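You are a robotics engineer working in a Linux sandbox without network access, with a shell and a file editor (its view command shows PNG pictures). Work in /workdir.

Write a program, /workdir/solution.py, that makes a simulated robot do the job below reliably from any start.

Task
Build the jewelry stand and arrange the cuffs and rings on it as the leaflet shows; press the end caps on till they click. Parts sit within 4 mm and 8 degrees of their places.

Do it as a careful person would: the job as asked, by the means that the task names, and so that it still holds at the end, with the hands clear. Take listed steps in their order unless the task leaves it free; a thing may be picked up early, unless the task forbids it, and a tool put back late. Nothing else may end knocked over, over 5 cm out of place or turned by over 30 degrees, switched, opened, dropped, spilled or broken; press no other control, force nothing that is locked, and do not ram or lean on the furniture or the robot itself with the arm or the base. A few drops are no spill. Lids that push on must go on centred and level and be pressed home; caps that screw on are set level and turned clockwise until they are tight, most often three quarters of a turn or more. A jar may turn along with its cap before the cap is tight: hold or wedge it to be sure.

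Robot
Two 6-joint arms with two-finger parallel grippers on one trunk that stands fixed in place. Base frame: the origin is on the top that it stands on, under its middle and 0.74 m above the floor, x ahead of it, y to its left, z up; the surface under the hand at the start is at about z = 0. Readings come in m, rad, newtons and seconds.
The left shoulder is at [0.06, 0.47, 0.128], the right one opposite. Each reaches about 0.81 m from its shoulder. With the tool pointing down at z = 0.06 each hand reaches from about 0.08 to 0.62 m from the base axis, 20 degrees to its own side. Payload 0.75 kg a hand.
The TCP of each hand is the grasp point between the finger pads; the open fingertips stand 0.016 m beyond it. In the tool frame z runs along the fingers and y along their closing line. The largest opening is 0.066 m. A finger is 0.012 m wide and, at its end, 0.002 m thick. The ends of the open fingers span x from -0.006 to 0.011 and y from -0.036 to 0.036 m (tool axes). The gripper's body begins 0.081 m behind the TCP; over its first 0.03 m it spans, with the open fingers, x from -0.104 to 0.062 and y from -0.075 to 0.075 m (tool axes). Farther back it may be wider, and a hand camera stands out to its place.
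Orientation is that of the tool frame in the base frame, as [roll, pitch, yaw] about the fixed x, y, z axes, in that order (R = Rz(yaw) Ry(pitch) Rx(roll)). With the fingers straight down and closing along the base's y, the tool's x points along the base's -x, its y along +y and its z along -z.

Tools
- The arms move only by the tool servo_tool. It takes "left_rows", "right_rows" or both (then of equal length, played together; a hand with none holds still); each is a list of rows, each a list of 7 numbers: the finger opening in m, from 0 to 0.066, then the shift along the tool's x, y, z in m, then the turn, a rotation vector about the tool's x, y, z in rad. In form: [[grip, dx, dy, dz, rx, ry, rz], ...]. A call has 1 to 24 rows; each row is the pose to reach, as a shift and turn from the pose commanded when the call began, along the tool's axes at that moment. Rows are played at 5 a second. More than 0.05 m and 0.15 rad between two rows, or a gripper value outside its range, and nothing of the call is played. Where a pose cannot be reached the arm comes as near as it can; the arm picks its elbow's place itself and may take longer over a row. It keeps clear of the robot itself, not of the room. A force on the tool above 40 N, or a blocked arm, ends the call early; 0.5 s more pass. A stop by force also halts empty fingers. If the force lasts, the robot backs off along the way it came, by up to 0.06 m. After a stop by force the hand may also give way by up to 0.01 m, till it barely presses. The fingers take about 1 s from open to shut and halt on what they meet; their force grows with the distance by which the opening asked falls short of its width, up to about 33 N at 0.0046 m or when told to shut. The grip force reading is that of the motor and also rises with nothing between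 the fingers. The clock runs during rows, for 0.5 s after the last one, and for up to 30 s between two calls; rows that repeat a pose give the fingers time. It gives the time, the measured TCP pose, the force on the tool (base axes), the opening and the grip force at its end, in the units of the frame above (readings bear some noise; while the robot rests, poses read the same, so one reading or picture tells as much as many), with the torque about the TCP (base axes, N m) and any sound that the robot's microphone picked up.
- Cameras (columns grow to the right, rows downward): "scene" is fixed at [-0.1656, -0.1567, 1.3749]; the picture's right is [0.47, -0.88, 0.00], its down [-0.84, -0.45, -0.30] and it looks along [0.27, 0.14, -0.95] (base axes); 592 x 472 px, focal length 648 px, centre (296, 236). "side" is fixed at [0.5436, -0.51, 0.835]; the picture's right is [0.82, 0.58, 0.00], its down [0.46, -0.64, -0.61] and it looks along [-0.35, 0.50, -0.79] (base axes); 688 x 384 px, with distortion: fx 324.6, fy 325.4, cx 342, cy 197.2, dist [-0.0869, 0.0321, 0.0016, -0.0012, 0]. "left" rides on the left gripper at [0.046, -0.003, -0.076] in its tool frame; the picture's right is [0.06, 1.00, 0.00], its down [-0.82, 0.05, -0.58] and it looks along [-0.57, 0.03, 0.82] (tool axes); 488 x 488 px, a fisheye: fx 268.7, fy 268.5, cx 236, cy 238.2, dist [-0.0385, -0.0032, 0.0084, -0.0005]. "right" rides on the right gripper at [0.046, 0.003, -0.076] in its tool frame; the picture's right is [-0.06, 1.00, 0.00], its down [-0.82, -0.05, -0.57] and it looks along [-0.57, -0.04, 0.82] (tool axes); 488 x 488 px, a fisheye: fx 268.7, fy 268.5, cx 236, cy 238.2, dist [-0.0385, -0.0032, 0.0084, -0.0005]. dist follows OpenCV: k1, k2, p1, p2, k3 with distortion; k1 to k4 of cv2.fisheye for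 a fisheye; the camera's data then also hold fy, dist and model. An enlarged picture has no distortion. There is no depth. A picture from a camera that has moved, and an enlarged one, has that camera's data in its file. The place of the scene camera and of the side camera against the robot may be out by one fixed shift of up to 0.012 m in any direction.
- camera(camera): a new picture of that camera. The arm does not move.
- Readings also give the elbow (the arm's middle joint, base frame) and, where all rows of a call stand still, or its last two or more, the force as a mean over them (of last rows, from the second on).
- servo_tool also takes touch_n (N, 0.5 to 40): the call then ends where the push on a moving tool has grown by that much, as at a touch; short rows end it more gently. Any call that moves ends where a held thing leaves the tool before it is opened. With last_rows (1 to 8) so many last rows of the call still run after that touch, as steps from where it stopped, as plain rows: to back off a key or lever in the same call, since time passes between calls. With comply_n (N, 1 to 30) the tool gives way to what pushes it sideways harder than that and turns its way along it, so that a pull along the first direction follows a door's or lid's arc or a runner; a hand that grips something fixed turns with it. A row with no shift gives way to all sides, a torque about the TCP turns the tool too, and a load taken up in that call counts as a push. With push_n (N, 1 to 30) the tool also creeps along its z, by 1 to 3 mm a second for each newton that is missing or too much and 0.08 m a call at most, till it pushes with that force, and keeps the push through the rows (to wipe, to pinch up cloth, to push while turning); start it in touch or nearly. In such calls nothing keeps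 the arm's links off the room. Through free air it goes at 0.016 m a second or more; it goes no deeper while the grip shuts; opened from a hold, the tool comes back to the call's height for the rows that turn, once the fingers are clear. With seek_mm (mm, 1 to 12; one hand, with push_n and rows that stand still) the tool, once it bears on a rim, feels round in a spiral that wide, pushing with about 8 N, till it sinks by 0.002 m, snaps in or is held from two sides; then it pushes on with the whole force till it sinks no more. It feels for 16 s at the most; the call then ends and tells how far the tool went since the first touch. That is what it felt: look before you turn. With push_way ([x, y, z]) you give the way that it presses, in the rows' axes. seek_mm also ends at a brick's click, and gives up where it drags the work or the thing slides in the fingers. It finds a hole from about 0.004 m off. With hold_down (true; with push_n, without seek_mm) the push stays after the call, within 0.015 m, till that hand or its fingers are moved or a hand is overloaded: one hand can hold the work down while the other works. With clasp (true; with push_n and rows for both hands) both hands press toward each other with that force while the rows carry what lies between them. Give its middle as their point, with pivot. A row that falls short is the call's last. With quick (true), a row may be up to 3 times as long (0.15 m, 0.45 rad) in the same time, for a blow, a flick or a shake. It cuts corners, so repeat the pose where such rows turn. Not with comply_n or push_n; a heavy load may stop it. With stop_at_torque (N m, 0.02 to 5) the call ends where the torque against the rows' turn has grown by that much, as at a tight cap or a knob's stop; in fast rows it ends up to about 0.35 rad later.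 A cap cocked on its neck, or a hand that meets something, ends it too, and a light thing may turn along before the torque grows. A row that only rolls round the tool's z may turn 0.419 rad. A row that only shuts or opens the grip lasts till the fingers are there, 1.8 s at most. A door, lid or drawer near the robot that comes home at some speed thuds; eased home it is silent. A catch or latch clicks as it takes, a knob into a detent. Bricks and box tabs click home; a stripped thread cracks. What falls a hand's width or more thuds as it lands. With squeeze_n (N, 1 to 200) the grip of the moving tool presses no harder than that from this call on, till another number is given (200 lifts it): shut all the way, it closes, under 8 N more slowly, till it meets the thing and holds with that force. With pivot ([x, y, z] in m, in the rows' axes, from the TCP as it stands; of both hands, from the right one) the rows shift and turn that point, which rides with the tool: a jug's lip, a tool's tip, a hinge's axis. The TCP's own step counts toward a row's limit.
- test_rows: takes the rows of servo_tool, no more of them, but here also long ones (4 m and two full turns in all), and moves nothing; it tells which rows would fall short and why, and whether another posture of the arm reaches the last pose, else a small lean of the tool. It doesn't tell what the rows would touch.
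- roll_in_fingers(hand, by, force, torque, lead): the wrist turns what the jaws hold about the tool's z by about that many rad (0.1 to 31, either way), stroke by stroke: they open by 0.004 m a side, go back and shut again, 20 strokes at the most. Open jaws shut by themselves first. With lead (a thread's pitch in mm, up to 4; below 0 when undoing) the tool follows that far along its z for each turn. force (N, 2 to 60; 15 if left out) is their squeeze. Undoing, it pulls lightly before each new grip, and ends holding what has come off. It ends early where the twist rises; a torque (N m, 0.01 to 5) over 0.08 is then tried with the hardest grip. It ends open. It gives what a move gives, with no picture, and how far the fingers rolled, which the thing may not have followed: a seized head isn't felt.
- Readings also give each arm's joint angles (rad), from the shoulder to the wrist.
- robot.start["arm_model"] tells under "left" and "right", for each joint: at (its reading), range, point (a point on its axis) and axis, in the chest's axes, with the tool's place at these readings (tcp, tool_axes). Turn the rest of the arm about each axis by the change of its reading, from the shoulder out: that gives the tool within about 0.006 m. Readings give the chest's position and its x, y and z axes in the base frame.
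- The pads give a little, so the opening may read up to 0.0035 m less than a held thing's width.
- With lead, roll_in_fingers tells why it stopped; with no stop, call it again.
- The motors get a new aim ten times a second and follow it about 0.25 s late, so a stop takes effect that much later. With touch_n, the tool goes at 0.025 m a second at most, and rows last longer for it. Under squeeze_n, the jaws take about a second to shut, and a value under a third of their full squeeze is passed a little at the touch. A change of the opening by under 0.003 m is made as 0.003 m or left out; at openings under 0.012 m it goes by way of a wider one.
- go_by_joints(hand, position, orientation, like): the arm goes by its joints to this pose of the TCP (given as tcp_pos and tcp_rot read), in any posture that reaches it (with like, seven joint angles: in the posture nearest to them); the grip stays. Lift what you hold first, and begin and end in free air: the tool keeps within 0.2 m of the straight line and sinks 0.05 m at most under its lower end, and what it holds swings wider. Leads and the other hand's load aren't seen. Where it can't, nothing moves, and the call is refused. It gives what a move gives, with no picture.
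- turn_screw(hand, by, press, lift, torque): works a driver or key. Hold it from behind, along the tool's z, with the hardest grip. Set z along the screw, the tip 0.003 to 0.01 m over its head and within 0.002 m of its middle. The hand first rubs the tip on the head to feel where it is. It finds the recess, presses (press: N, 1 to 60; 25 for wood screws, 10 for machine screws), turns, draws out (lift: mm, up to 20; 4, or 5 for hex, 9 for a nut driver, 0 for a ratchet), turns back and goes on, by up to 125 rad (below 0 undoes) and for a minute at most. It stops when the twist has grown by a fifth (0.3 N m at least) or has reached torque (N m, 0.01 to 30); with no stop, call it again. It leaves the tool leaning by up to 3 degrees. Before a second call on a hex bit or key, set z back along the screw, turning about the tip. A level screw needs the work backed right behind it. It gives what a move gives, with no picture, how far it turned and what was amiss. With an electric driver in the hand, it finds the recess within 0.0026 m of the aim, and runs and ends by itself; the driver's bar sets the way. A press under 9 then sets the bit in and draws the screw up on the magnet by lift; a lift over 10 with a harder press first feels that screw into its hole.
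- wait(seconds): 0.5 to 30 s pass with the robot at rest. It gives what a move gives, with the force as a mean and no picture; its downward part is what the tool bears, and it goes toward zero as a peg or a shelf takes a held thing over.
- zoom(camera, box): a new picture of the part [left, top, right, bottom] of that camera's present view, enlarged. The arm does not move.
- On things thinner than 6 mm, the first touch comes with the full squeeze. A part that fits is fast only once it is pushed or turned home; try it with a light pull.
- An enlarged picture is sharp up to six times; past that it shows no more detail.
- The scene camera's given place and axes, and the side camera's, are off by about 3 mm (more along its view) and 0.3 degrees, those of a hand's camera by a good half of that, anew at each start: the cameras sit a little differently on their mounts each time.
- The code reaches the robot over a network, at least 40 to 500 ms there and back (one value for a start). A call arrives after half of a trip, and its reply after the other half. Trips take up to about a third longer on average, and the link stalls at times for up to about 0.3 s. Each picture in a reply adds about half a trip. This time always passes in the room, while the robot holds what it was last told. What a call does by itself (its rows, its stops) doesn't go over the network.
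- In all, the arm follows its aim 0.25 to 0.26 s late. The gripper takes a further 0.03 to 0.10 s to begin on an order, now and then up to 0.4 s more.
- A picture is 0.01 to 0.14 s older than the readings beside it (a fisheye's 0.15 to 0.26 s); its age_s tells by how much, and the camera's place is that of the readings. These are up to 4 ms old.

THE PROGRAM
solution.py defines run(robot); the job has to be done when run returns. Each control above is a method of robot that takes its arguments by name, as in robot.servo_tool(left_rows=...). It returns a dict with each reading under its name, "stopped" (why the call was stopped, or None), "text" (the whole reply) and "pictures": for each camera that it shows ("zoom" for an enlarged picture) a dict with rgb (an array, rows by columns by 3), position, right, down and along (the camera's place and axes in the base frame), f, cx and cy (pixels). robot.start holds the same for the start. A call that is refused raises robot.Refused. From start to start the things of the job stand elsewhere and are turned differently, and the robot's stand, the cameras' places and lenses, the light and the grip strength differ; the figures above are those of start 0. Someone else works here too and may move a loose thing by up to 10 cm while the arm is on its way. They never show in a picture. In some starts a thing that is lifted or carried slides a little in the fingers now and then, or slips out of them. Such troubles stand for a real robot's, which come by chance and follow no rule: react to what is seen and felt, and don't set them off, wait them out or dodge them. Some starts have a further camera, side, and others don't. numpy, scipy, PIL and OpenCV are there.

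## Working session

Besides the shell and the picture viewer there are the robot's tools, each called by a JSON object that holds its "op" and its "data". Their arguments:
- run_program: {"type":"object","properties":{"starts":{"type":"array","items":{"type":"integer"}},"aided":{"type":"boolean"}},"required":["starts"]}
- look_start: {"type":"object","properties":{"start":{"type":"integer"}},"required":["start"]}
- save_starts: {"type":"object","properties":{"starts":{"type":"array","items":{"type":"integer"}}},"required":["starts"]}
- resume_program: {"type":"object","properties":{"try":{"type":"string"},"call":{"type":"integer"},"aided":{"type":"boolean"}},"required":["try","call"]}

Start 0 reads:
clock: 0.0
left_tcp_pos: [0.3303, 0.1261, 0.2248]
left_tcp_rot: [3.124, -0.014, 3.138]
left_contact_force: [0.5, -0.5, 0.2]
left_wrist_torque: [-0.02, -0.04, 0.01]
left_opening: 0.0659
left_grip_force: 0.0
left_joint angles: [0.904, 0.29, 0.0, 1.192, 0.0, 1.681, 0.901]
left_elbow: [0.148, 0.358, 0.3979]
right_tcp_pos: [0.3212, -0.1445, 0.2249]
right_tcp_rot: [-3.126, -0.014, -3.134]
right_contact_force: [0.4, 0.3, 0.5]
right_wrist_torque: [0.0, 0.0, 0.02]
right_opening: 0.0659
right_grip_force: 0.1
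right_joint angles: [0.894, 0.215, 0.0, 1.302, 0.002, 1.648, 0.887]
right_elbow: [0.1359, -0.3751, 0.408]
chest position: [-0.0001, -0.0001, 0.1281]
chest axes: [[1.0, 0.0, 0.0], [0.0, 1.0, 0.0], [0.0, 0.0, 1.0]]
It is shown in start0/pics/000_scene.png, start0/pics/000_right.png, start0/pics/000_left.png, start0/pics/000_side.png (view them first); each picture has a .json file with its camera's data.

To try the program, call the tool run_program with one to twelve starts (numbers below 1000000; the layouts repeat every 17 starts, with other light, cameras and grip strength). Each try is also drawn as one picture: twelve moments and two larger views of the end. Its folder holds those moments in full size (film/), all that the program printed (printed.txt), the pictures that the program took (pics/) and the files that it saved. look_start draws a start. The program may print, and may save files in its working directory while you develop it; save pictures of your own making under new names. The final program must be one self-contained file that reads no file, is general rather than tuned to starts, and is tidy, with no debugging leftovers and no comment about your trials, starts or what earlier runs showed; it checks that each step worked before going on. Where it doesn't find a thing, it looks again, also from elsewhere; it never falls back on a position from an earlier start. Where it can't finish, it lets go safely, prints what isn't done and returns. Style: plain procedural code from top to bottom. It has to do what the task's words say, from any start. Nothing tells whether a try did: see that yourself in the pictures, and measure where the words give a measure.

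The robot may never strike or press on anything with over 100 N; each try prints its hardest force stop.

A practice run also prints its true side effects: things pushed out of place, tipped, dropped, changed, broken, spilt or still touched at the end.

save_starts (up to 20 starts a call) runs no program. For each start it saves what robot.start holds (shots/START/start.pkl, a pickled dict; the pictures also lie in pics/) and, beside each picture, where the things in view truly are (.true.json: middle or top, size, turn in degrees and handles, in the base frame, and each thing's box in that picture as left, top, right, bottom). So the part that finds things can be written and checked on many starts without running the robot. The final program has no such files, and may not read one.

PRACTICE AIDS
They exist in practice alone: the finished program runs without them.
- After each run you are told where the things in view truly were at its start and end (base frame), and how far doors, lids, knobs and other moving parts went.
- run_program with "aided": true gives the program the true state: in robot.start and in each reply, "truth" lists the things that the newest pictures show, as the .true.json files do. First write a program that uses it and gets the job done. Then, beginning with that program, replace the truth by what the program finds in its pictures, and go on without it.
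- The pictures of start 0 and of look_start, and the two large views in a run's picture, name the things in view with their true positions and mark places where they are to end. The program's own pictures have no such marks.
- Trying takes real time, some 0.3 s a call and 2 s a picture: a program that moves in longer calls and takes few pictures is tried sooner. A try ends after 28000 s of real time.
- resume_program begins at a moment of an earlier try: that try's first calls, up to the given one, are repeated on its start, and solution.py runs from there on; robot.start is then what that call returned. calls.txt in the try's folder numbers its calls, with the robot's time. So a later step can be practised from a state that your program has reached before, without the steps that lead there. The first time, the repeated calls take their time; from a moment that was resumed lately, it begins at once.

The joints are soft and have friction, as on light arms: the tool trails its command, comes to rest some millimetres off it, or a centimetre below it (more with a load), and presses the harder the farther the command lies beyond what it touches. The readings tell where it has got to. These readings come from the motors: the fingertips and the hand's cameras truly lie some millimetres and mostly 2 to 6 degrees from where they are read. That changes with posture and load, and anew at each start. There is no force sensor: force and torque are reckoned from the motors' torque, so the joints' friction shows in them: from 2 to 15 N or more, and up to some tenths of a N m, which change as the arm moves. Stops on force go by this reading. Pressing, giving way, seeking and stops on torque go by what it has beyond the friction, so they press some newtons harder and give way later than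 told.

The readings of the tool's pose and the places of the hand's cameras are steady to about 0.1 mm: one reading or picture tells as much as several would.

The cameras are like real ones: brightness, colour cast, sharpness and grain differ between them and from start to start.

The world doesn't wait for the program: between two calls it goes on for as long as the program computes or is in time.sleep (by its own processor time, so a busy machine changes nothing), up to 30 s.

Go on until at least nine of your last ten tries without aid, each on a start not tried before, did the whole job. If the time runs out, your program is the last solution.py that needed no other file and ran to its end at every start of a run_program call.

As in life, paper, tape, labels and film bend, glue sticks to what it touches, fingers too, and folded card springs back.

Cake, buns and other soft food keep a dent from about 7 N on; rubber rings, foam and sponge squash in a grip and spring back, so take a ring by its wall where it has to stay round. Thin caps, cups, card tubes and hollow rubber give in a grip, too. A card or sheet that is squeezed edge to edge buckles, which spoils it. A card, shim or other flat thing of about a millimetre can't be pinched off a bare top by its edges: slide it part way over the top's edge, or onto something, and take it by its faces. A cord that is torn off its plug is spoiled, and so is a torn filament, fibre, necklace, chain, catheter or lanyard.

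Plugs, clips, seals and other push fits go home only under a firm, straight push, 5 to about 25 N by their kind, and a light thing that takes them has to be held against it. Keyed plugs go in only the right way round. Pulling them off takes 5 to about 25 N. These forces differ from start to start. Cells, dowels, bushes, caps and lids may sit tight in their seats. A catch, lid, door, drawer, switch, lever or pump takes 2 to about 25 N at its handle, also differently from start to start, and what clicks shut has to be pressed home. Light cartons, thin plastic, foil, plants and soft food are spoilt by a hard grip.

```bash
cd /workdir; ls -laR . | head -50; cat start0/pics/*.json; nproc; free -g; python3 -V
```

```text
.:
total 16
drwxr-xr-x  4 agent agent 4096 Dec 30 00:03 .
drwxr-xr-x 22 root  root  4096 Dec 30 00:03 ..
drwxr-xr-x  2 agent agent 4096 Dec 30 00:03 pics
drwxr-xr-x  3 agent agent 4096 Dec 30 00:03 start0

./pics:
total 8
drwxr-xr-x 2 agent agent 4096 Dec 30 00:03 .
drwxr-xr-x 4 agent agent 4096 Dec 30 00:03 ..

./start0:
total 12
drwxr-xr-x 3 agent agent 4096 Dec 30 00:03 .
drwxr-xr-x 4 agent agent 4096 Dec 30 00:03 ..
drwxr-xr-x 2 agent agent 4096 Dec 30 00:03 pics

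./start0/pics:
total 1464
drwxr-xr-x 2 agent agent   4096 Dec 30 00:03 .
drwxr-xr-x 3 agent agent   4096 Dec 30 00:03 ..
-rw-r--r-- 1 agent agent    275 Jan  1  1970 000_left.json
-rw-r--r-- 1 agent agent 351667 Jan  1  1970 000_left.png
-rw-r--r-- 1 agent agent    277 Jan  1  1970 000_right.json
-rw-r--r-- 1 agent agent 304182 Jan  1  1970 000_right.png
-rw-r--r-- 1 agent agent    196 Jan  1  1970 000_scene.json
-rw-r--r-- 1 agent agent 440271 Jan  1  1970 000_scene.png
-rw-r--r-- 1 agent agent    273 Jan  1  1970 000_side.json
-rw-r--r-- 1 agent agent 369075 Jan  1  1970 000_side.png
{"position": [0.2848, 0.1215, 0.303], "right": [-0.0558, 0.9982, 0.0184], "down": [0.8253, 0.0358, 0.5635], "along": [0.5618, 0.0467, -0.8259], "f": 268.7, "cx": 236.0, "cy": 238.2, "fy": 268.5, "dist": [-0.0385, -0.0032, 0.0084, -0.0005], "model": "fisheye", "age_s": 0.187}{"position": [0.2751, -0.1424, 0.302], "right": [0.054, 0.9984, -0.0175], "down": [0.8257, -0.0347, 0.5629], "along": [0.5614, -0.0449, -0.8263], "f": 268.7, "cx": 236.0, "cy": 238.2, "fy": 268.5, "dist": [-0.0385, -0.0032, 0.0084, -0.0005], "model": "fisheye", "age_s": 0.171}{"position": [-0.1656, -0.1567, 1.3749], "right": [0.475, -0.88, 0.0], "down": [-0.8384, -0.4526, -0.3036], "along": [0.2672, 0.1442, -0.9528], "f": 648.4, "cx": 296.0, "cy": 236.0, "age_s": 0.06}{"position": [0.5436, -0.51, 0.835], "right": [0.8165, 0.5774, 0.0], "down": [0.456, -0.6448, -0.6135], "along": [-0.3542, 0.5009, -0.7897], "f": 324.6, "cx": 342.0, "cy": 197.2, "fy": 325.4, "dist": [-0.0869, 0.0321, 0.0016, -0.0012, 0], "model": "radial", "age_s": 0.047}2
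               total        used        free      shared  buff/cache   available
Mem:               3           0           3           0           0           3
Swap:              0           0           0
Python 3.13.15
```

View /workdir/start0/pics/000_scene.png

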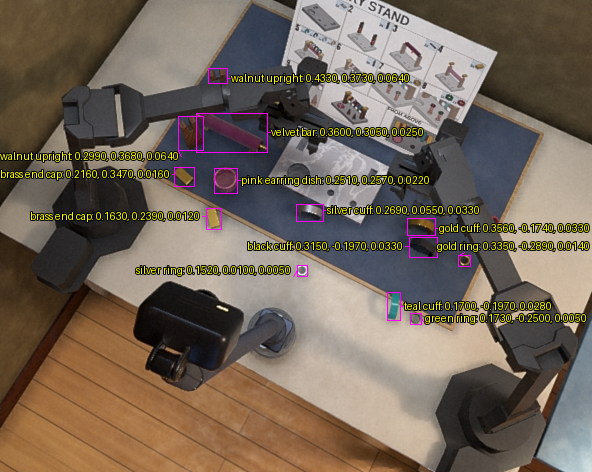

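View /workdir/start0/pics/000_right.png

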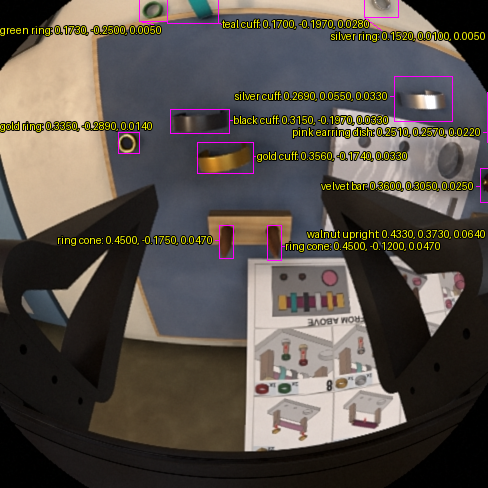

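View /workdir/start0/pics/000_left.png

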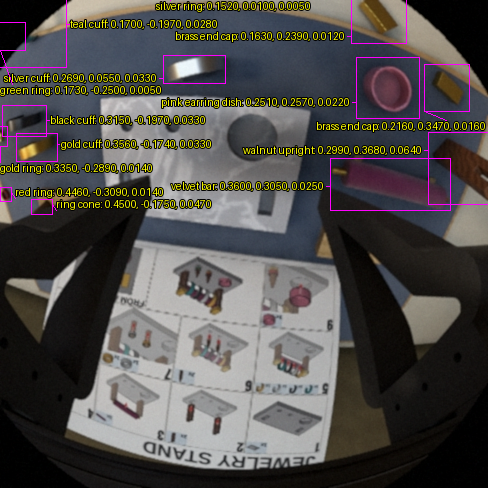

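View /workdir/start0/pics/000_side.png

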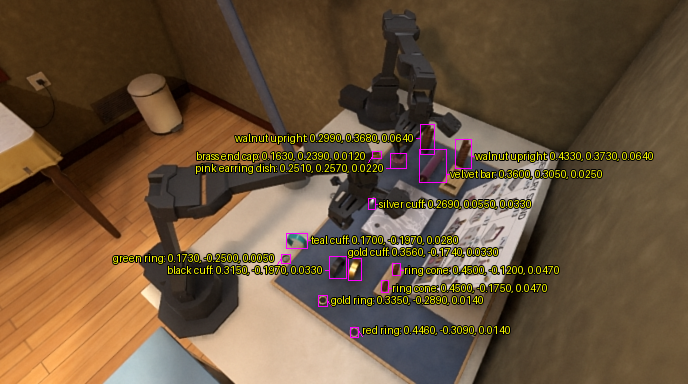

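{"op": "save_starts", "data": {"starts": [0,1,2,3,4,5,6,7,8,9,10,11,12,13,14,15,16]}}

```text
shots/0: start.pkl, pics/000_scene.true.json, pics/000_right.true.json, pics/000_left.true.json, pics/000_side.true.json
shots/1: start.pkl, pics/000_scene.true.json, pics/000_right.true.json, pics/000_left.true.json, pics/000_side.true.json
shots/2: start.pkl, pics/000_scene.true.json, pics/000_right.true.json, pics/000_left.true.json, pics/000_side.true.json
shots/3: start.pkl, pics/000_scene.true.json, pics/000_right.true.json, pics/000_left.true.json, pics/000_side.true.json
shots/4: start.pkl, pics/000_scene.true.json, pics/000_right.true.json, pics/000_left.true.json, pics/000_side.true.json
shots/5: start.pkl, pics/000_scene.true.json, pics/000_right.true.json, pics/000_left.true.json, pics/000_side.true.json
shots/6: start.pkl, pics/000_scene.true.json, pics/000_right.true.json, pics/000_left.true.json, pics/000_side.true.json
shots/7: start.pkl, pics/000_scene.true.json, pics/000_right.true.json, pics/000_left.true.json, pics/000_side.true.json
shots/8: start.pkl, pics/000_scene.true.json, pics/000_right.true.json, pics/000_left.true.json, pics/000_side.true.json
shots/9: start.pkl, pics/000_scene.true.json, pics/000_right.true.json, pics/000_left.true.json, pics/000_side.true.json
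shots/10: start.pkl, pics/000_scene.true.json, pics/000_right.true.json, pics/000_left.true.json, pics/000_side.true.json
shots/11: start.pkl, pics/000_scene.true.json, pics/000_right.true.json, pics/000_left.true.json, pics/000_side.true.json
shots/12: start.pkl, pics/000_scene.true.json, pics/000_right.true.json, pics/000_left.true.json, pics/000_side.true.json
shots/13: start.pkl, pics/000_scene.true.json, pics/000_right.true.json, pics/000_left.true.json, pics/000_side.true.json
shots/14: start.pkl, pics/000_scene.true.json, pics/000_right.true.json, pics/000_left.true.json, pics/000_side.true.json
shots/15: start.pkl, pics/000_scene.true.json, pics/000_right.true.json, pics/000_left.true.json, pics/000_side.true.json
shots/16: start.pkl, pics/000_scene.true.json, pics/000_right.true.json, pics/000_left.true.json, pics/000_side.true.json
```

```bash
cd /workdir; ls -R shots | head -40; cat shots/0/pics/*scene.true.json; pip list 2>/dev/null
```

```text
shots:
0
1
10
11
12
13
14
15
16
2
3
4
5
6
7
8
9

shots/0:
pics
start.pkl

shots/0/pics:
000_left.json
000_left.png
000_left.true.json
000_right.json
000_right.png
000_right.true.json
000_scene.json
000_scene.png
000_scene.true.json
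000_side.json
000_side.png
000_side.true.json

shots/1:
pics
start.pkl
{"time_s": 0.0, "things": [{"name": "walnut upright", "centre": [0.299, 0.368, 0.064], "size": [0.016, 0.036, 0.11], "yaw": 59.0, "tilt": 0, "foot_top_z": [0.009, 0.119], "box": [178, 116, 203, 150]}, {"name": "walnut upright", "centre": [0.433, 0.373, 0.064], "size": [0.016, 0.036, 0.11], "yaw": 38.0, "tilt": 0, "foot_top_z": [0.009, 0.119], "box": [208, 68, 227, 83]}, {"name": "velvet bar", "centre": [0.36, 0.305, 0.025], "size": [0.186, 0.032, 0.032], "yaw": -90.0, "tilt": 0, "foot_top_z": [0.009, 0.041], "box": [196, 113, 267, 152]}, {"name": "gold cuff", "centre": [0.356, -0.174, 0.033], "size": [0.016, 0.055, 0.047], "yaw": -170.0, "tilt": 0, "foot_top_z": [0.009, 0.056], "box": [407, 218, 435, 235]}, {"name": "silver cuff", "centre": [0.269, 0.055, 0.033], "size": [0.016, 0.055, 0.047], "yaw": -164.0, "tilt": 0, "foot_top_z": [0.009, 0.056], "box": [296, 204, 323, 221]}, {"name": "black cuff", "centre": [0.315, -0.197, 0.033], "size": [0.016, 0.055, 0.047], "yaw": 0.0, "tilt": 0, "foot_top_z": [0.009, 0.056], "box": [409, 237, 437, 257]}, {"name": "teal cuff", "centre": [0.17, -0.197, 0.028], "size": [0.016, 0.055, 0.047], "yaw": 108.0, "tilt": 13, "foot_top_z": [-0.002, 0.057], "box": [387, 292, 400, 320]}, {"name": "ring cone", "centre": [0.45, -0.12, 0.047], "size": [0.015, 0.015, 0.066], "yaw": -90.0, "tilt": 0, "foot_top_z": [0.014, 0.08]}, {"name": "ring cone", "centre": [0.45, -0.175, 0.047], "size": [0.015, 0.015, 0.066], "yaw": -90.0, "tilt": 0, "foot_top_z": [0.014, 0.08]}, {"name": "gold ring", "centre": [0.335, -0.289, 0.014], "size": [0.022, 0.021, 0.009], "yaw": -168.0, "tilt": 0, "foot_top_z": [0.009, 0.018], "box": [458, 255, 470, 266]}, {"name": "red ring", "centre": [0.446, -0.309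, 0.014], "size": [0.022, 0.021, 0.009], "yaw": -136.0, "tilt": 0, "foot_top_z": [0.009, 0.018]}, {"name": "silver ring", "centre": [0.152, 0.01, 0.005], "size": [0.022, 0.021, 0.009], "yaw": 13.0, "tilt": 0, "foot_top_z": [0.0, 0.009], "box": [297, 265, 307, 276]}, {"name": "green ring", "centre": [0.173, -0.25, 0.005], "size": [0.022, 0.021, 0.009], "yaw": -41.0, "tilt": 0, "foot_top_z": [0.0, 0.009], "box": [410, 313, 421, 324]}, {"name": "pink earring dish", "centre": [0.251, 0.257, 0.022], "size": [0.05, 0.05, 0.026], "yaw": -106.0, "tilt": 0, "foot_top_z": [0.009, 0.035], "box": [214, 168, 237, 193]}, {"name": "brass end cap", "centre": [0.163, 0.239, 0.012], "size": [0.022, 0.042, 0.014], "yaw": 133.0, "tilt": 12, "foot_top_z": [0.0, 0.023], "box": [206, 208, 221, 229]}, {"name": "brass end cap", "centre": [0.216, 0.347, 0.016], "size": [0.022, 0.042, 0.014], "yaw": 165.0, "tilt": 0, "foot_top_z": [0.009, 0.023], "box": [174, 167, 194, 186]}]}
```

```bash
cd /workdir; mkdir -p v; python3 -c "
from PIL import Image
for k in range(3):
    W=Image.new('RGB',(592*3,472*2))
    for i in range(6):
        s=k*6+i
        if s>16: break
        im=Image.open(f'shots/{s}/pics/000_scene.png'); W.paste(im,((i%3)*592,(i//3)*472))
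    W.save(f'v/scenes{k}.png')
"
```

```text
(no output)
```

View /workdir/v/scenes0.png

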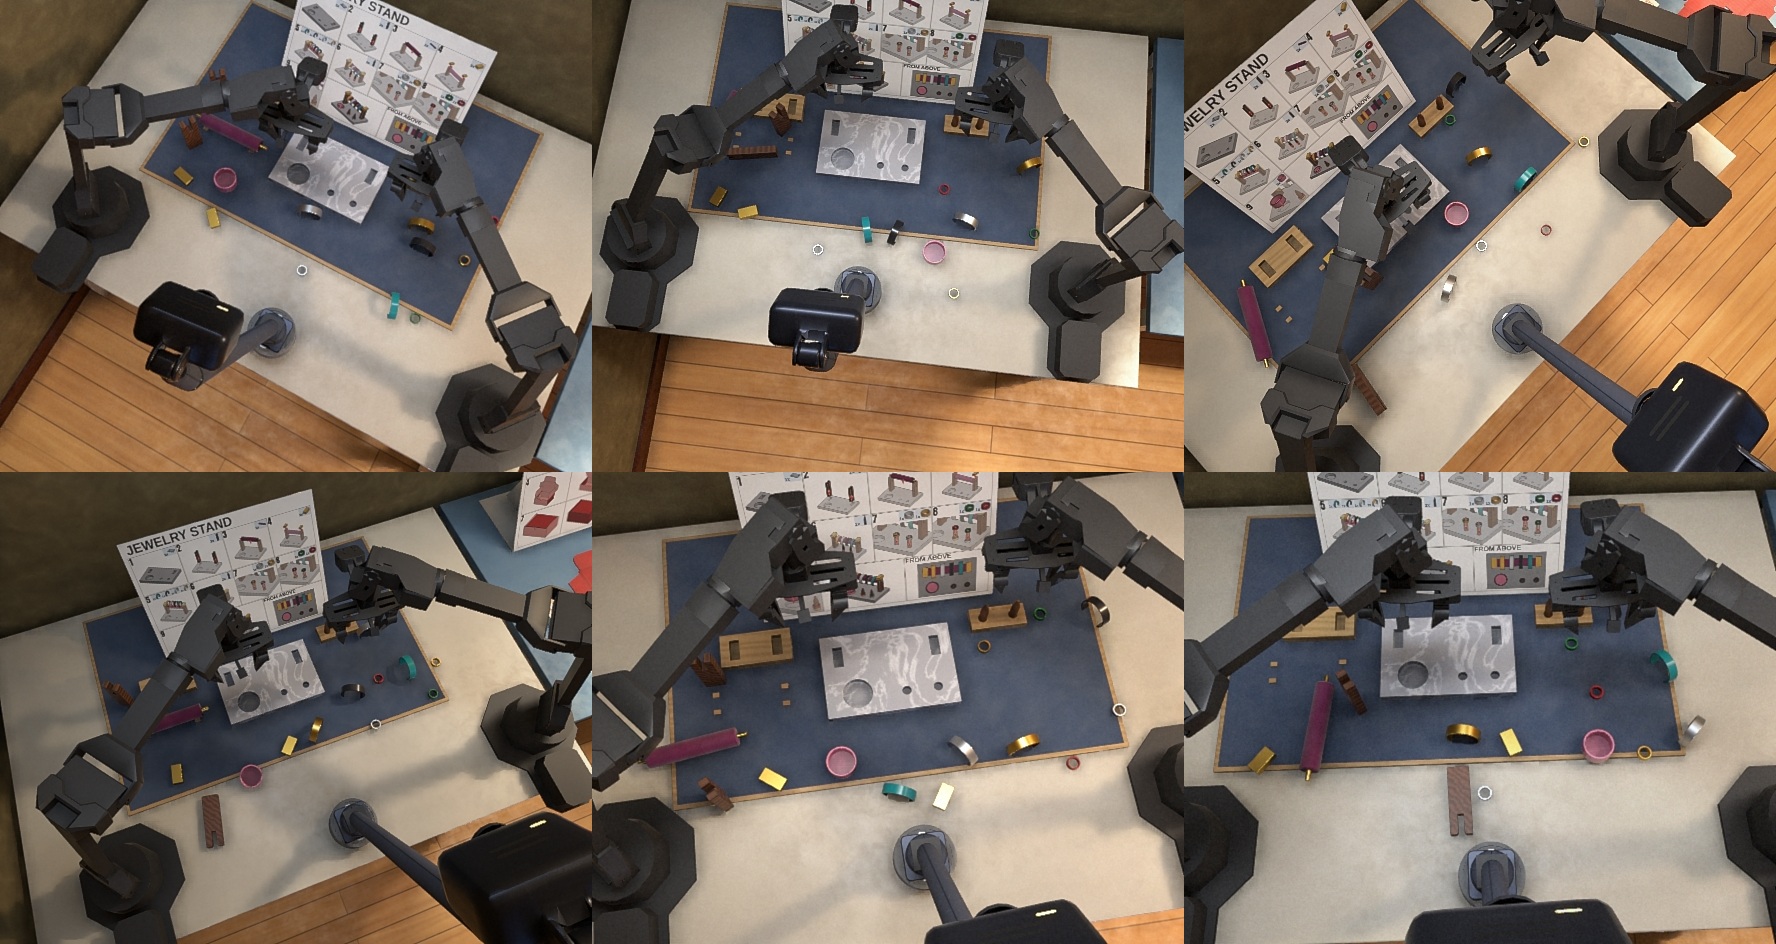

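View /workdir/v/scenes1.png

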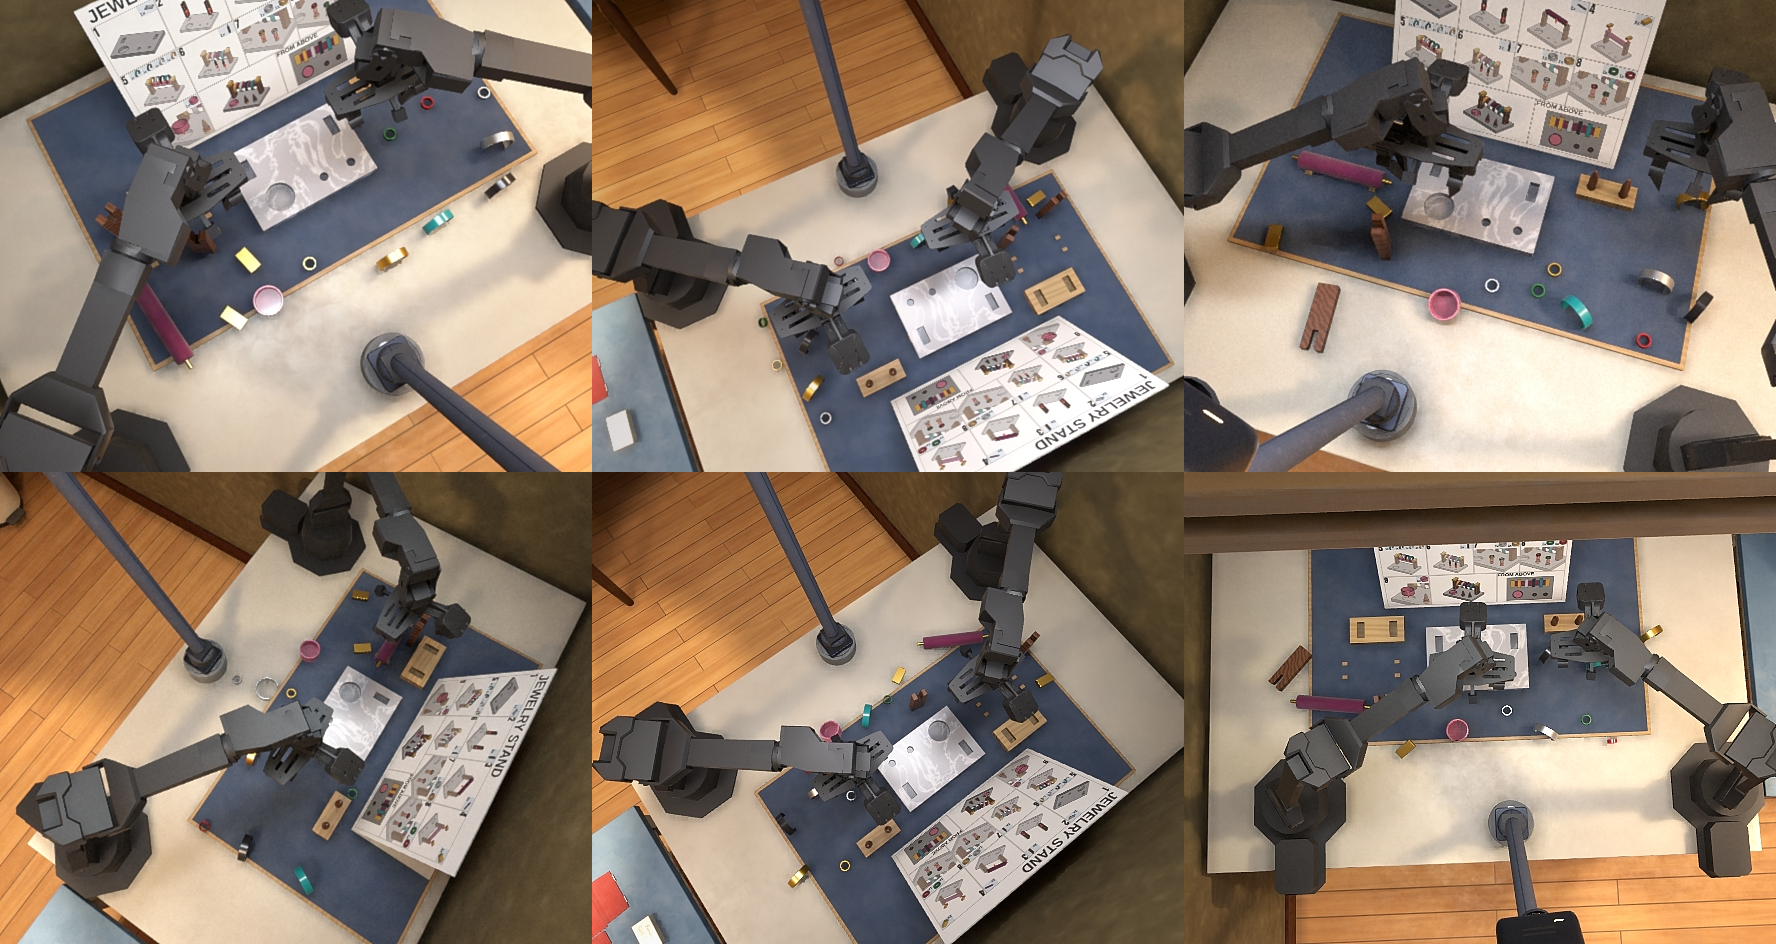

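View /workdir/v/scenes2.png

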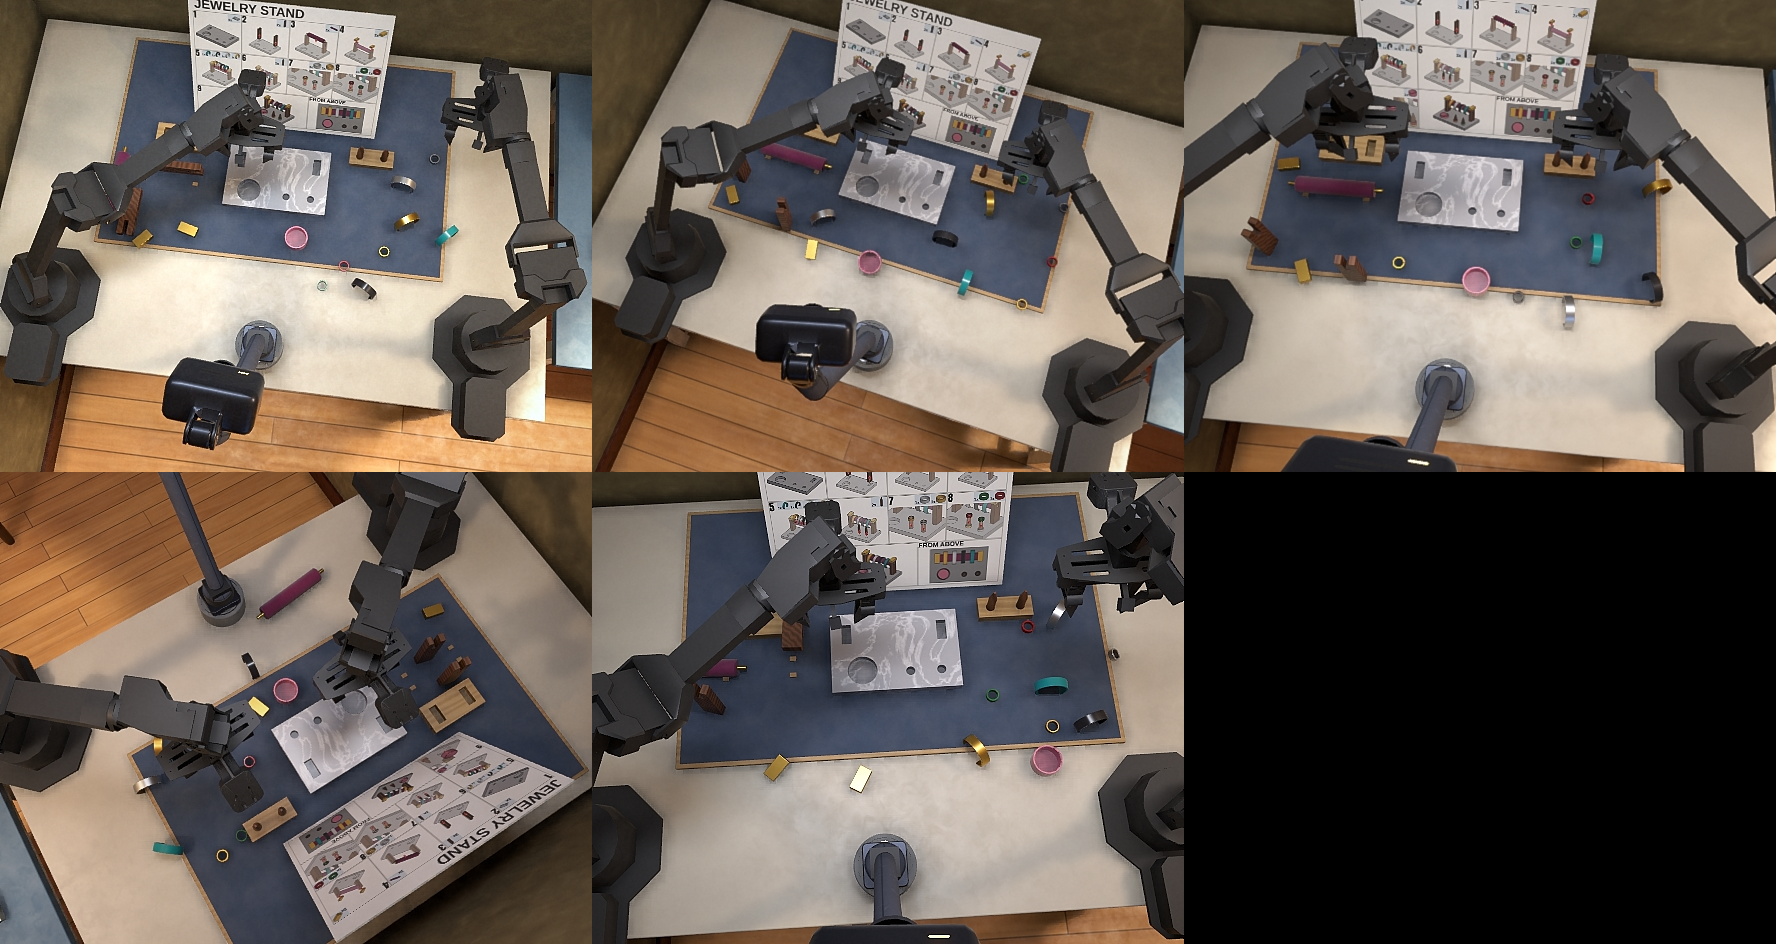

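```bash
cd /workdir; python3 -c "
import pickle, json, glob
for s in range(17):
    d=pickle.load(open(f'shots/{s}/start.pkl','rb'))
    print('==',s,list(d['pictures']), d['pictures']['scene']['position'], d['pictures']['scene']['f'],d['pictures']['scene']['rgb'].shape, d['pictures']['left']['f'],d['pictures']['left']['rgb'].shape, d['left_tcp_pos'],d['right_tcp_pos'], d['arm_model']['left']['point'][0], d['chest position'])
    T=json.load(open(f'shots/{s}/pics/000_scene.true.json'))['things']
    for t in T:
        print('   ',t['name'],t['centre'],t['size'],t['yaw'],t['tilt'],t['foot_top_z'], {k:v for k,v in t.items() if k not in ('name','centre','size','yaw','tilt','foot_top_z','box')} or '')
" > v/truth.txt; head -150 v/truth.txt
```

```text
== 0 ['scene', 'right', 'left', 'side'] [-0.1656 -0.1567  1.3749] 648.4 (472, 592, 3) 268.7 (488, 488, 3) [0.3303, 0.1261, 0.2248] [0.3212, -0.1445, 0.2249] [0.06, 0.47, -0.048] [-0.0001, -0.0001, 0.1281]
    walnut upright [0.299, 0.368, 0.064] [0.016, 0.036, 0.11] 59.0 0 [0.009, 0.119] 
    walnut upright [0.433, 0.373, 0.064] [0.016, 0.036, 0.11] 38.0 0 [0.009, 0.119] 
    velvet bar [0.36, 0.305, 0.025] [0.186, 0.032, 0.032] -90.0 0 [0.009, 0.041] 
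    gold cuff [0.356, -0.174, 0.033] [0.016, 0.055, 0.047] -170.0 0 [0.009, 0.056] 
    silver cuff [0.269, 0.055, 0.033] [0.016, 0.055, 0.047] -164.0 0 [0.009, 0.056] 
    black cuff [0.315, -0.197, 0.033] [0.016, 0.055, 0.047] 0.0 0 [0.009, 0.056] 
    teal cuff [0.17, -0.197, 0.028] [0.016, 0.055, 0.047] 108.0 13 [-0.002, 0.057] 
    ring cone [0.45, -0.12, 0.047] [0.015, 0.015, 0.066] -90.0 0 [0.014, 0.08] 
    ring cone [0.45, -0.175, 0.047] [0.015, 0.015, 0.066] -90.0 0 [0.014, 0.08] 
    gold ring [0.335, -0.289, 0.014] [0.022, 0.021, 0.009] -168.0 0 [0.009, 0.018] 
    red ring [0.446, -0.309, 0.014] [0.022, 0.021, 0.009] -136.0 0 [0.009, 0.018] 
    silver ring [0.152, 0.01, 0.005] [0.022, 0.021, 0.009] 13.0 0 [0.0, 0.009] 
    green ring [0.173, -0.25, 0.005] [0.022, 0.021, 0.009] -41.0 0 [0.0, 0.009] 
    pink earring dish [0.251, 0.257, 0.022] [0.05, 0.05, 0.026] -106.0 0 [0.009, 0.035] 
    brass end cap [0.163, 0.239, 0.012] [0.022, 0.042, 0.014] 133.0 12 [0.0, 0.023] 
    brass end cap [0.216, 0.347, 0.016] [0.022, 0.042, 0.014] 165.0 0 [0.009, 0.023] 
== 1 ['scene', 'right', 'left', 'side'] [-0.1798 -0.088   1.4052] 648.4 (472, 592, 3) 268.7 (488, 488, 3) [0.3471, 0.0632, 0.2474] [0.2821, -0.2143, 0.2979] [0.06, 0.47, -0.048] [-0.0002, -0.0, 0.128]
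    walnut upright [0.349, 0.213, 0.064] [0.016, 0.036, 0.11] -122.0 0 [0.009, 0.119] 
    walnut upright [0.28, 0.272, 0.027] [0.016, 0.036, 0.11] 10.0 90 [0.009, 0.045] 
    velvet bar [0.346, 0.354, 0.025] [0.186, 0.032, 0.032] 159.0 23 [0.004, 0.046] 
    gold cuff [0.318, -0.344, 0.033] [0.016, 0.055, 0.047] 30.0 0 [0.009, 0.056] 
    silver cuff [0.177, -0.214, 0.033] [0.016, 0.055, 0.047] 162.0 0 [0.009, 0.056] 
    black cuff [0.135, -0.065, 0.028] [0.016, 0.055, 0.047] -109.0 13 [-0.002, 0.057] 
    teal cuff [0.134, -0.003, 0.028] [0.016, 0.055, 0.047] 106.0 13 [-0.002, 0.057] 
    ring cone [0.4, -0.17, 0.047] [0.015, 0.015, 0.066] -90.0 0 [0.014, 0.08] 
    ring cone [0.4, -0.225, 0.047] [0.015, 0.015, 0.066] -90.0 0 [0.014, 0.08] 
    gold ring [0.02, -0.205, 0.005] [0.022, 0.021, 0.009] -98.0 0 [0.0, 0.009] 
    red ring [0.248, -0.162, 0.014] [0.022, 0.021, 0.009] 28.0 0 [0.009, 0.018] 
    silver ring [0.082, 0.099, 0.005] [0.022, 0.021, 0.009] 54.0 0 [0.0, 0.009] 
    green ring [0.17, -0.368, 0.014] [0.022, 0.021, 0.009] -62.0 0 [0.009, 0.018] 
    pink earring dish [0.103, -0.154, 0.013] [0.05, 0.05, 0.026] 128.0 0 [0.0, 0.026] 
    brass end cap [0.146, 0.262, 0.016] [0.022, 0.042, 0.014] 21.0 0 [0.009, 0.023] 
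    brass end cap [0.174, 0.333, 0.016] [0.022, 0.042, 0.014] 68.0 0 [0.009, 0.023] 
== 2 ['scene', 'right', 'left', 'side'] [0.0464 0.0601 1.1074] 525.3 (472, 592, 3) 268.7 (488, 488, 3) [0.2874, 0.0187, 0.2239] [0.3067, -0.2853, 0.3211] [0.06, 0.47, -0.048] [0.0, 0.0, 0.1281]
    walnut upright [0.275, 0.137, 0.064] [0.016, 0.036, 0.11] -175.0 0 [0.009, 0.119] 
    walnut upright [0.13, 0.296, 0.018] [0.016, 0.036, 0.11] 81.0 90 [0.0, 0.036] 
    velvet bar [0.385, 0.366, 0.025] [0.186, 0.032, 0.032] 155.0 11 [0.006, 0.044] 
    gold cuff [0.309, -0.203, 0.033] [0.016, 0.055, 0.047] -24.0 0 [0.009, 0.056] 
    silver cuff [0.156, 0.04, 0.024] [0.016, 0.055, 0.047] -154.0 0 [0.0, 0.047] 
    black cuff [0.461, -0.285, 0.033] [0.016, 0.055, 0.047] -171.0 0 [0.009, 0.056] 
    teal cuff [0.204, -0.237, 0.033] [0.016, 0.055, 0.047] -178.0 0 [0.009, 0.056] 
    ring cone [0.45, -0.17, 0.047] [0.015, 0.015, 0.066] -90.0 0 [0.014, 0.08] 
    ring cone [0.45, -0.225, 0.047] [0.015, 0.015, 0.066] -90.0 0 [0.014, 0.08] 
    gold ring [0.175, -0.395, 0.005] [0.022, 0.021, 0.009] 69.0 0 [0.0, 0.009] 
    red ring [0.099, -0.194, 0.005] [0.022, 0.021, 0.009] -3.0 0 [0.0, 0.009] 
    silver ring [0.172, -0.072, 0.005] [0.022, 0.021, 0.009] 14.0 0 [0.0, 0.009] 
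    green ring [0.417, -0.222, 0.014] [0.022, 0.021, 0.009] -85.0 0 [0.009, 0.018] 
    pink earring dish [0.254, -0.081, 0.022] [0.05, 0.05, 0.026] 86.0 0 [0.009, 0.035] 
    brass end cap [0.375, 0.16, 0.016] [0.022, 0.042, 0.014] 3.0 0 [0.009, 0.023] 
    brass end cap [0.254, 0.335, 0.016] [0.022, 0.042, 0.014] -17.0 0 [0.009, 0.023] 
== 3 ['scene', 'right', 'left', 'side'] [-0.0646  0.1469  1.0177] 456.5 (472, 592, 3) 268.7 (488, 488, 3) [0.3295, 0.1267, 0.2246] [0.3271, -0.1296, 0.2246] [0.06, 0.47, -0.048] [0.0001, 0.0001, 0.128]
    walnut upright [0.442, 0.389, 0.064] [0.016, 0.036, 0.11] -38.0 0 [0.009, 0.119] 
    walnut upright [0.112, 0.279, 0.008] [0.016, 0.036, 0.11] 19.0 90 [0.0, 0.016] 
    velvet bar [0.36, 0.305, 0.025] [0.186, 0.032, 0.032] -90.0 0 [0.009, 0.041] 
    gold cuff [0.221, -0.003, 0.033] [0.016, 0.055, 0.047] -130.0 0 [0.009, 0.056] 
    silver cuff [0.415, -0.216, 0.033] [0.016, 0.055, 0.047] -2.0 0 [0.009, 0.056] 
    black cuff [0.277, -0.117, 0.033] [0.016, 0.055, 0.047] -26.0 0 [0.009, 0.056] 
    teal cuff [0.29, -0.263, 0.033] [0.016, 0.055, 0.047] -90.0 0 [0.009, 0.056] 
    ring cone [0.45, -0.12, 0.047] [0.015, 0.015, 0.066] -90.0 0 [0.014, 0.08] 
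    ring cone [0.45, -0.175, 0.047] [0.015, 0.015, 0.066] -90.0 0 [0.014, 0.08] 
    gold ring [0.287, -0.344, 0.005] [0.022, 0.021, 0.009] 177.0 0 [0.0, 0.009] 
    red ring [0.292, -0.191, 0.014] [0.022, 0.021, 0.009] 134.0 0 [0.009, 0.018] 
    silver ring [0.188, -0.138, 0.014] [0.022, 0.021, 0.009] 138.0 0 [0.009, 0.018] 
    green ring [0.211, -0.296, 0.014] [0.022, 0.021, 0.009] -177.0 0 [0.009, 0.018] 
    pink earring dish [0.174, 0.17, 0.019] [0.05, 0.05, 0.026] 153.0 17 [-0.003, 0.041] 
    brass end cap [0.209, 0.067, 0.016] [0.022, 0.042, 0.014] 47.0 0 [0.009, 0.023] 
    brass end cap [0.235, 0.323, 0.016] [0.022, 0.042, 0.014] 81.0 0 [0.009, 0.023] 
== 4 ['scene', 'right', 'left', 'side'] [-0.0776  0.0722  1.0896] 648.4 (472, 592, 3) 268.7 (488, 488, 3) [0.3323, 0.1205, 0.2625] [0.3636, -0.2041, 0.2253] [0.06, 0.47, -0.048] [0.0, 0.0001, 0.128]
    walnut upright [0.352, 0.314, 0.064] [0.016, 0.036, 0.11] -180.0 0 [0.009, 0.119] 
    walnut upright [0.139, 0.313, 0.064] [0.016, 0.036, 0.11] 119.0 0 [0.009, 0.119] 
    velvet bar [0.233, 0.357, 0.025] [0.186, 0.032, 0.032] 97.0 0 [0.009, 0.041] 
    gold cuff [0.159, -0.194, 0.033] [0.016, 0.055, 0.047] 13.0 0 [0.009, 0.056] 
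    silver cuff [0.163, -0.091, 0.033] [0.016, 0.055, 0.047] -54.0 0 [0.009, 0.056] 
    black cuff [0.383, -0.373, 0.033] [0.016, 0.055, 0.047] 117.0 0 [0.009, 0.056] 
    teal cuff [0.11, 0.024, 0.024] [0.016, 0.055, 0.047] -22.0 0 [0.0, 0.047] 
    ring cone [0.4, -0.17, 0.047] [0.015, 0.015, 0.066] -90.0 0 [0.014, 0.08] 
    ring cone [0.4, -0.225, 0.047] [0.015, 0.015, 0.066] -90.0 0 [0.014, 0.08] 
    gold ring [0.35, -0.165, 0.014] [0.022, 0.021, 0.009] -117.0 0 [0.009, 0.018] 
    red ring [0.121, -0.278, 0.005] [0.022, 0.021, 0.009] 72.0 0 [0.0, 0.009] 
    silver ring [0.2, -0.375, 0.014] [0.022, 0.021, 0.009] 150.0 0 [0.009, 0.018] 
    green ring [0.399, -0.278, 0.014] [0.022, 0.021, 0.009] 88.0 0 [0.009, 0.018] 
    pink earring dish [0.173, 0.112, 0.022] [0.05, 0.05, 0.026] 119.0 0 [0.009, 0.035] 
    brass end cap [0.095, -0.049, 0.007] [0.022, 0.042, 0.014] 58.0 0 [0.0, 0.014] 
    brass end cap [0.162, 0.229, 0.016] [0.022, 0.042, 0.014] 143.0 0 [0.009, 0.023] 
== 5 ['scene', 'right', 'left', 'side'] [-0.1092  0.0154  0.9767] 609.2 (472, 592, 3) 268.7 (488, 488, 3) [0.3341, 0.1124, 0.224] [0.3126, -0.163, 0.2258] [0.06, 0.47, -0.048] [0.0001, -0.0001, 0.128]
    walnut upright [0.122, 0.046, 0.008] [0.016, 0.036, 0.11] -13.0 90 [0.0, 0.016] 
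    walnut upright [0.293, 0.215, 0.064] [0.016, 0.036, 0.11] -56.0 0 [0.009, 0.119] 
    velvet bar [0.252, 0.278, 0.025] [0.186, 0.032, 0.032] -7.0 0 [0.009, 0.041] 
    gold cuff [0.227, 0.037, 0.033] [0.016, 0.055, 0.047] -9.0 0 [0.009, 0.056] 
    silver cuff [0.222, -0.339, 0.028] [0.016, 0.055, 0.047] -131.0 13 [-0.002, 0.057] 
    black cuff [0.459, -0.228, 0.033] [0.016, 0.055, 0.047] 118.0 0 [0.009, 0.056] 
    teal cuff [0.338, -0.309, 0.033] [0.016, 0.055, 0.047] -66.0 0 [0.009, 0.056] 
    ring cone [0.45, -0.12, 0.047] [0.015, 0.015, 0.066] -90.0 0 [0.014, 0.08] 
    ring cone [0.45, -0.175, 0.047] [0.015, 0.015, 0.066] -90.0 0 [0.014, 0.08] 
    gold ring [0.189, -0.259, 0.014] [0.022, 0.021, 0.009] 12.0 0 [0.009, 0.018] 
    red ring [0.3, -0.192, 0.014] [0.022, 0.021, 0.009] 62.0 0 [0.009, 0.018] 
    silver ring [0.134, 0.005, 0.005] [0.022, 0.021, 0.009] -175.0 0 [0.0, 0.009] 
    green ring [0.395, -0.158, 0.014] [0.022, 0.021, 0.009] 162.0 0 [0.009, 0.018] 
    pink earring dish [0.201, -0.182, 0.022] [0.05, 0.05, 0.026] 24.0 0 [0.009, 0.035] 
    brass end cap [0.214, -0.041, 0.016] [0.022, 0.042, 0.014] -69.0 0 [0.009, 0.023] 
    brass end cap [0.199, 0.367, 0.016] [0.022, 0.042, 0.014] 51.0 0 [0.009, 0.023] 
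== 6 ['scene', 'right', 'left', 'side'] [0.0749 0.1476 1.0354] 594.1 (472, 592, 3) 268.7 (488, 488, 3) [0.3178, 0.1543, 0.2252] [0.3244, -0.1352, 0.2245] [0.06, 0.47, -0.048] [0.0001, 0.0, 0.1281]
    walnut upright [0.427, 0.283, 0.064] [0.016, 0.036, 0.11] -153.0 0 [0.009, 0.119] 
    walnut upright [0.327, 0.177, 0.064] [0.016, 0.036, 0.11] -33.0 0 [0.009, 0.119] 
    velvet bar [0.249, 0.298, 0.025] [0.186, 0.032, 0.032] -175.0 0 [0.009, 0.041] 
    gold cuff [0.149, -0.094, 0.024] [0.016, 0.055, 0.047] -1.0 0 [0.0, 0.047] 
    silver cuff [0.235, -0.365, 0.033] [0.016, 0.055, 0.047] -17.0 0 [0.009, 0.056] 
    black cuff [0.166, -0.328, 0.024] [0.016, 0.055, 0.047] -174.0 0 [0.0, 0.047] 
    teal cuff [0.165, -0.197, 0.024] [0.016, 0.055, 0.047] -176.0 0 [0.0, 0.047] 
    ring cone [0.45, -0.22, 0.047] [0.015, 0.015, 0.066] -90.0 0 [0.014, 0.08] 
    ring cone [0.45, -0.275, 0.047] [0.015, 0.015, 0.066] -90.0 0 [0.014, 0.08] 
    gold ring [0.213, 0.033, 0.014] [0.022, 0.021, 0.009] 100.0 0 [0.009, 0.018] 
    red ring [0.365, -0.304, 0.014] [0.022, 0.021, 0.009] 108.0 0 [0.009, 0.018] 
    silver ring [0.33, -0.405, 0.014] [0.022, 0.021, 0.009] -25.0 0 [0.009, 0.018] 
    green ring [0.347, -0.212, 0.014] [0.022, 0.021, 0.009] -59.0 0 [0.009, 0.018] 
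    pink earring dish [0.191, 0.126, 0.022] [0.05, 0.05, 0.026] 96.0 0 [0.009, 0.035] 
    brass end cap [0.27, 0.122, 0.016] [0.022, 0.042, 0.014] 104.0 0 [0.009, 0.023] 
    brass end cap [0.195, 0.19, 0.016] [0.022, 0.042, 0.014] 116.0 0 [0.009, 0.023] 
== 7 ['scene', 'right', 'left', 'side'] [ 0.4223 -0.1317  1.0355] 444.5 (472, 592, 3) 268.7 (488, 488, 3) [0.2768, 0.0821, 0.2731] [0.3037, -0.1801, 0.2743] [0.06, 0.47, -0.048] [0.0, -0.0, 0.1282]
    walnut upright [0.276, 0.365, 0.064] [0.016, 0.036, 0.11] 10.0 0 [0.009, 0.119] 
    walnut upright [0.303, 0.233, 0.064] [0.016, 0.036, 0.11] 35.0 0 [0.009, 0.119] 
    velvet bar [0.192, 0.306, 0.025] [0.186, 0.032, 0.032] 2.0 0 [0.009, 0.041] 
    gold cuff [0.407, -0.285, 0.033] [0.016, 0.055, 0.047] -151.0 0 [0.009, 0.056] 
    silver cuff [0.239, -0.118, 0.033] [0.016, 0.055, 0.047] 10.0 0 [0.009, 0.056] 
    black cuff [0.314, -0.257, 0.033] [0.016, 0.055, 0.047] -144.0 0 [0.009, 0.056] 
    teal cuff [0.213, 0.07, 0.033] [0.016, 0.055, 0.047] -171.0 0 [0.009, 0.056] 
    ring cone [0.45, -0.12, 0.047] [0.015, 0.015, 0.066] -90.0 0 [0.014, 0.08] 
    ring cone [0.45, -0.175, 0.047] [0.015, 0.015, 0.066] -90.0 0 [0.014, 0.08] 
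    gold ring [0.328, -0.343, 0.005] [0.022, 0.021, 0.009] 117.0 0 [0.0, 0.009] 
    red ring [0.172, -0.126, 0.005] [0.022, 0.021, 0.009] -9.0 0 [0.0, 0.009] 
    silver ring [0.473, -0.288, 0.014] [0.022, 0.021, 0.009] 60.0 0 [0.009, 0.018] 
    green ring [0.229, -0.337, 0.01] [0.022, 0.021, 0.009] 149.0 34 [-0.002, 0.022] 
    pink earring dish [0.216, -0.043, 0.022] [0.05, 0.05, 0.026] 28.0 0 [0.009, 0.035] 
    brass end cap [0.163, 0.178, 0.012] [0.022, 0.042, 0.014] 61.0 12 [0.0, 0.023] 
    brass end cap [0.238, 0.367, 0.016] [0.022, 0.042, 0.014] 10.0 0 [0.009, 0.023] 
== 8 ['scene', 'right', 'left', 'side'] [-0.0996 -0.187   1.0223] 647.7 (472, 592, 3) 268.7 (488, 488, 3) [0.2877, 0.0074, 0.2232] [0.3731, -0.34, 0.226] [0.06, 0.47, -0.048] [-0.0001, 0.0001, 0.128]
    walnut upright [0.105, 0.146, 0.008] [0.016, 0.036, 0.11] 10.0 90 [0.0, 0.016] 
    walnut upright [0.243, 0.083, 0.064] [0.016, 0.036, 0.11] 108.0 0 [0.009, 0.119] 
    velvet bar [0.36, 0.205, 0.025] [0.186, 0.032, 0.032] -90.0 0 [0.009, 0.041] 
    gold cuff [0.469, -0.393, 0.033] [0.016, 0.055, 0.047] -165.0 0 [0.009, 0.056] 
    silver cuff [0.308, -0.357, 0.033] [0.016, 0.055, 0.047] 171.0 0 [0.009, 0.056] 
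    black cuff [0.288, -0.432, 0.028] [0.016, 0.055, 0.047] 64.0 13 [-0.002, 0.057] 
    teal cuff [0.223, -0.246, 0.033] [0.016, 0.055, 0.047] 144.0 0 [0.009, 0.056] 
    ring cone [0.45, -0.22, 0.047] [0.015, 0.015, 0.066] -90.0 0 [0.014, 0.08] 
    ring cone [0.45, -0.275, 0.047] [0.015, 0.015, 0.066] -90.0 0 [0.014, 0.08] 
    gold ring [0.288, -0.196, 0.014] [0.022, 0.021, 0.009] 69.0 0 [0.009, 0.018] 
    red ring [0.212, -0.359, 0.014] [0.022, 0.021, 0.009] 45.0 0 [0.009, 0.018] 
    silver ring [0.232, -0.105, 0.014] [0.022, 0.021, 0.009] -31.0 0 [0.009, 0.018] 
    green ring [0.245, -0.179, 0.014] [0.022, 0.021, 0.009] -47.0 0 [0.009, 0.018] 
```

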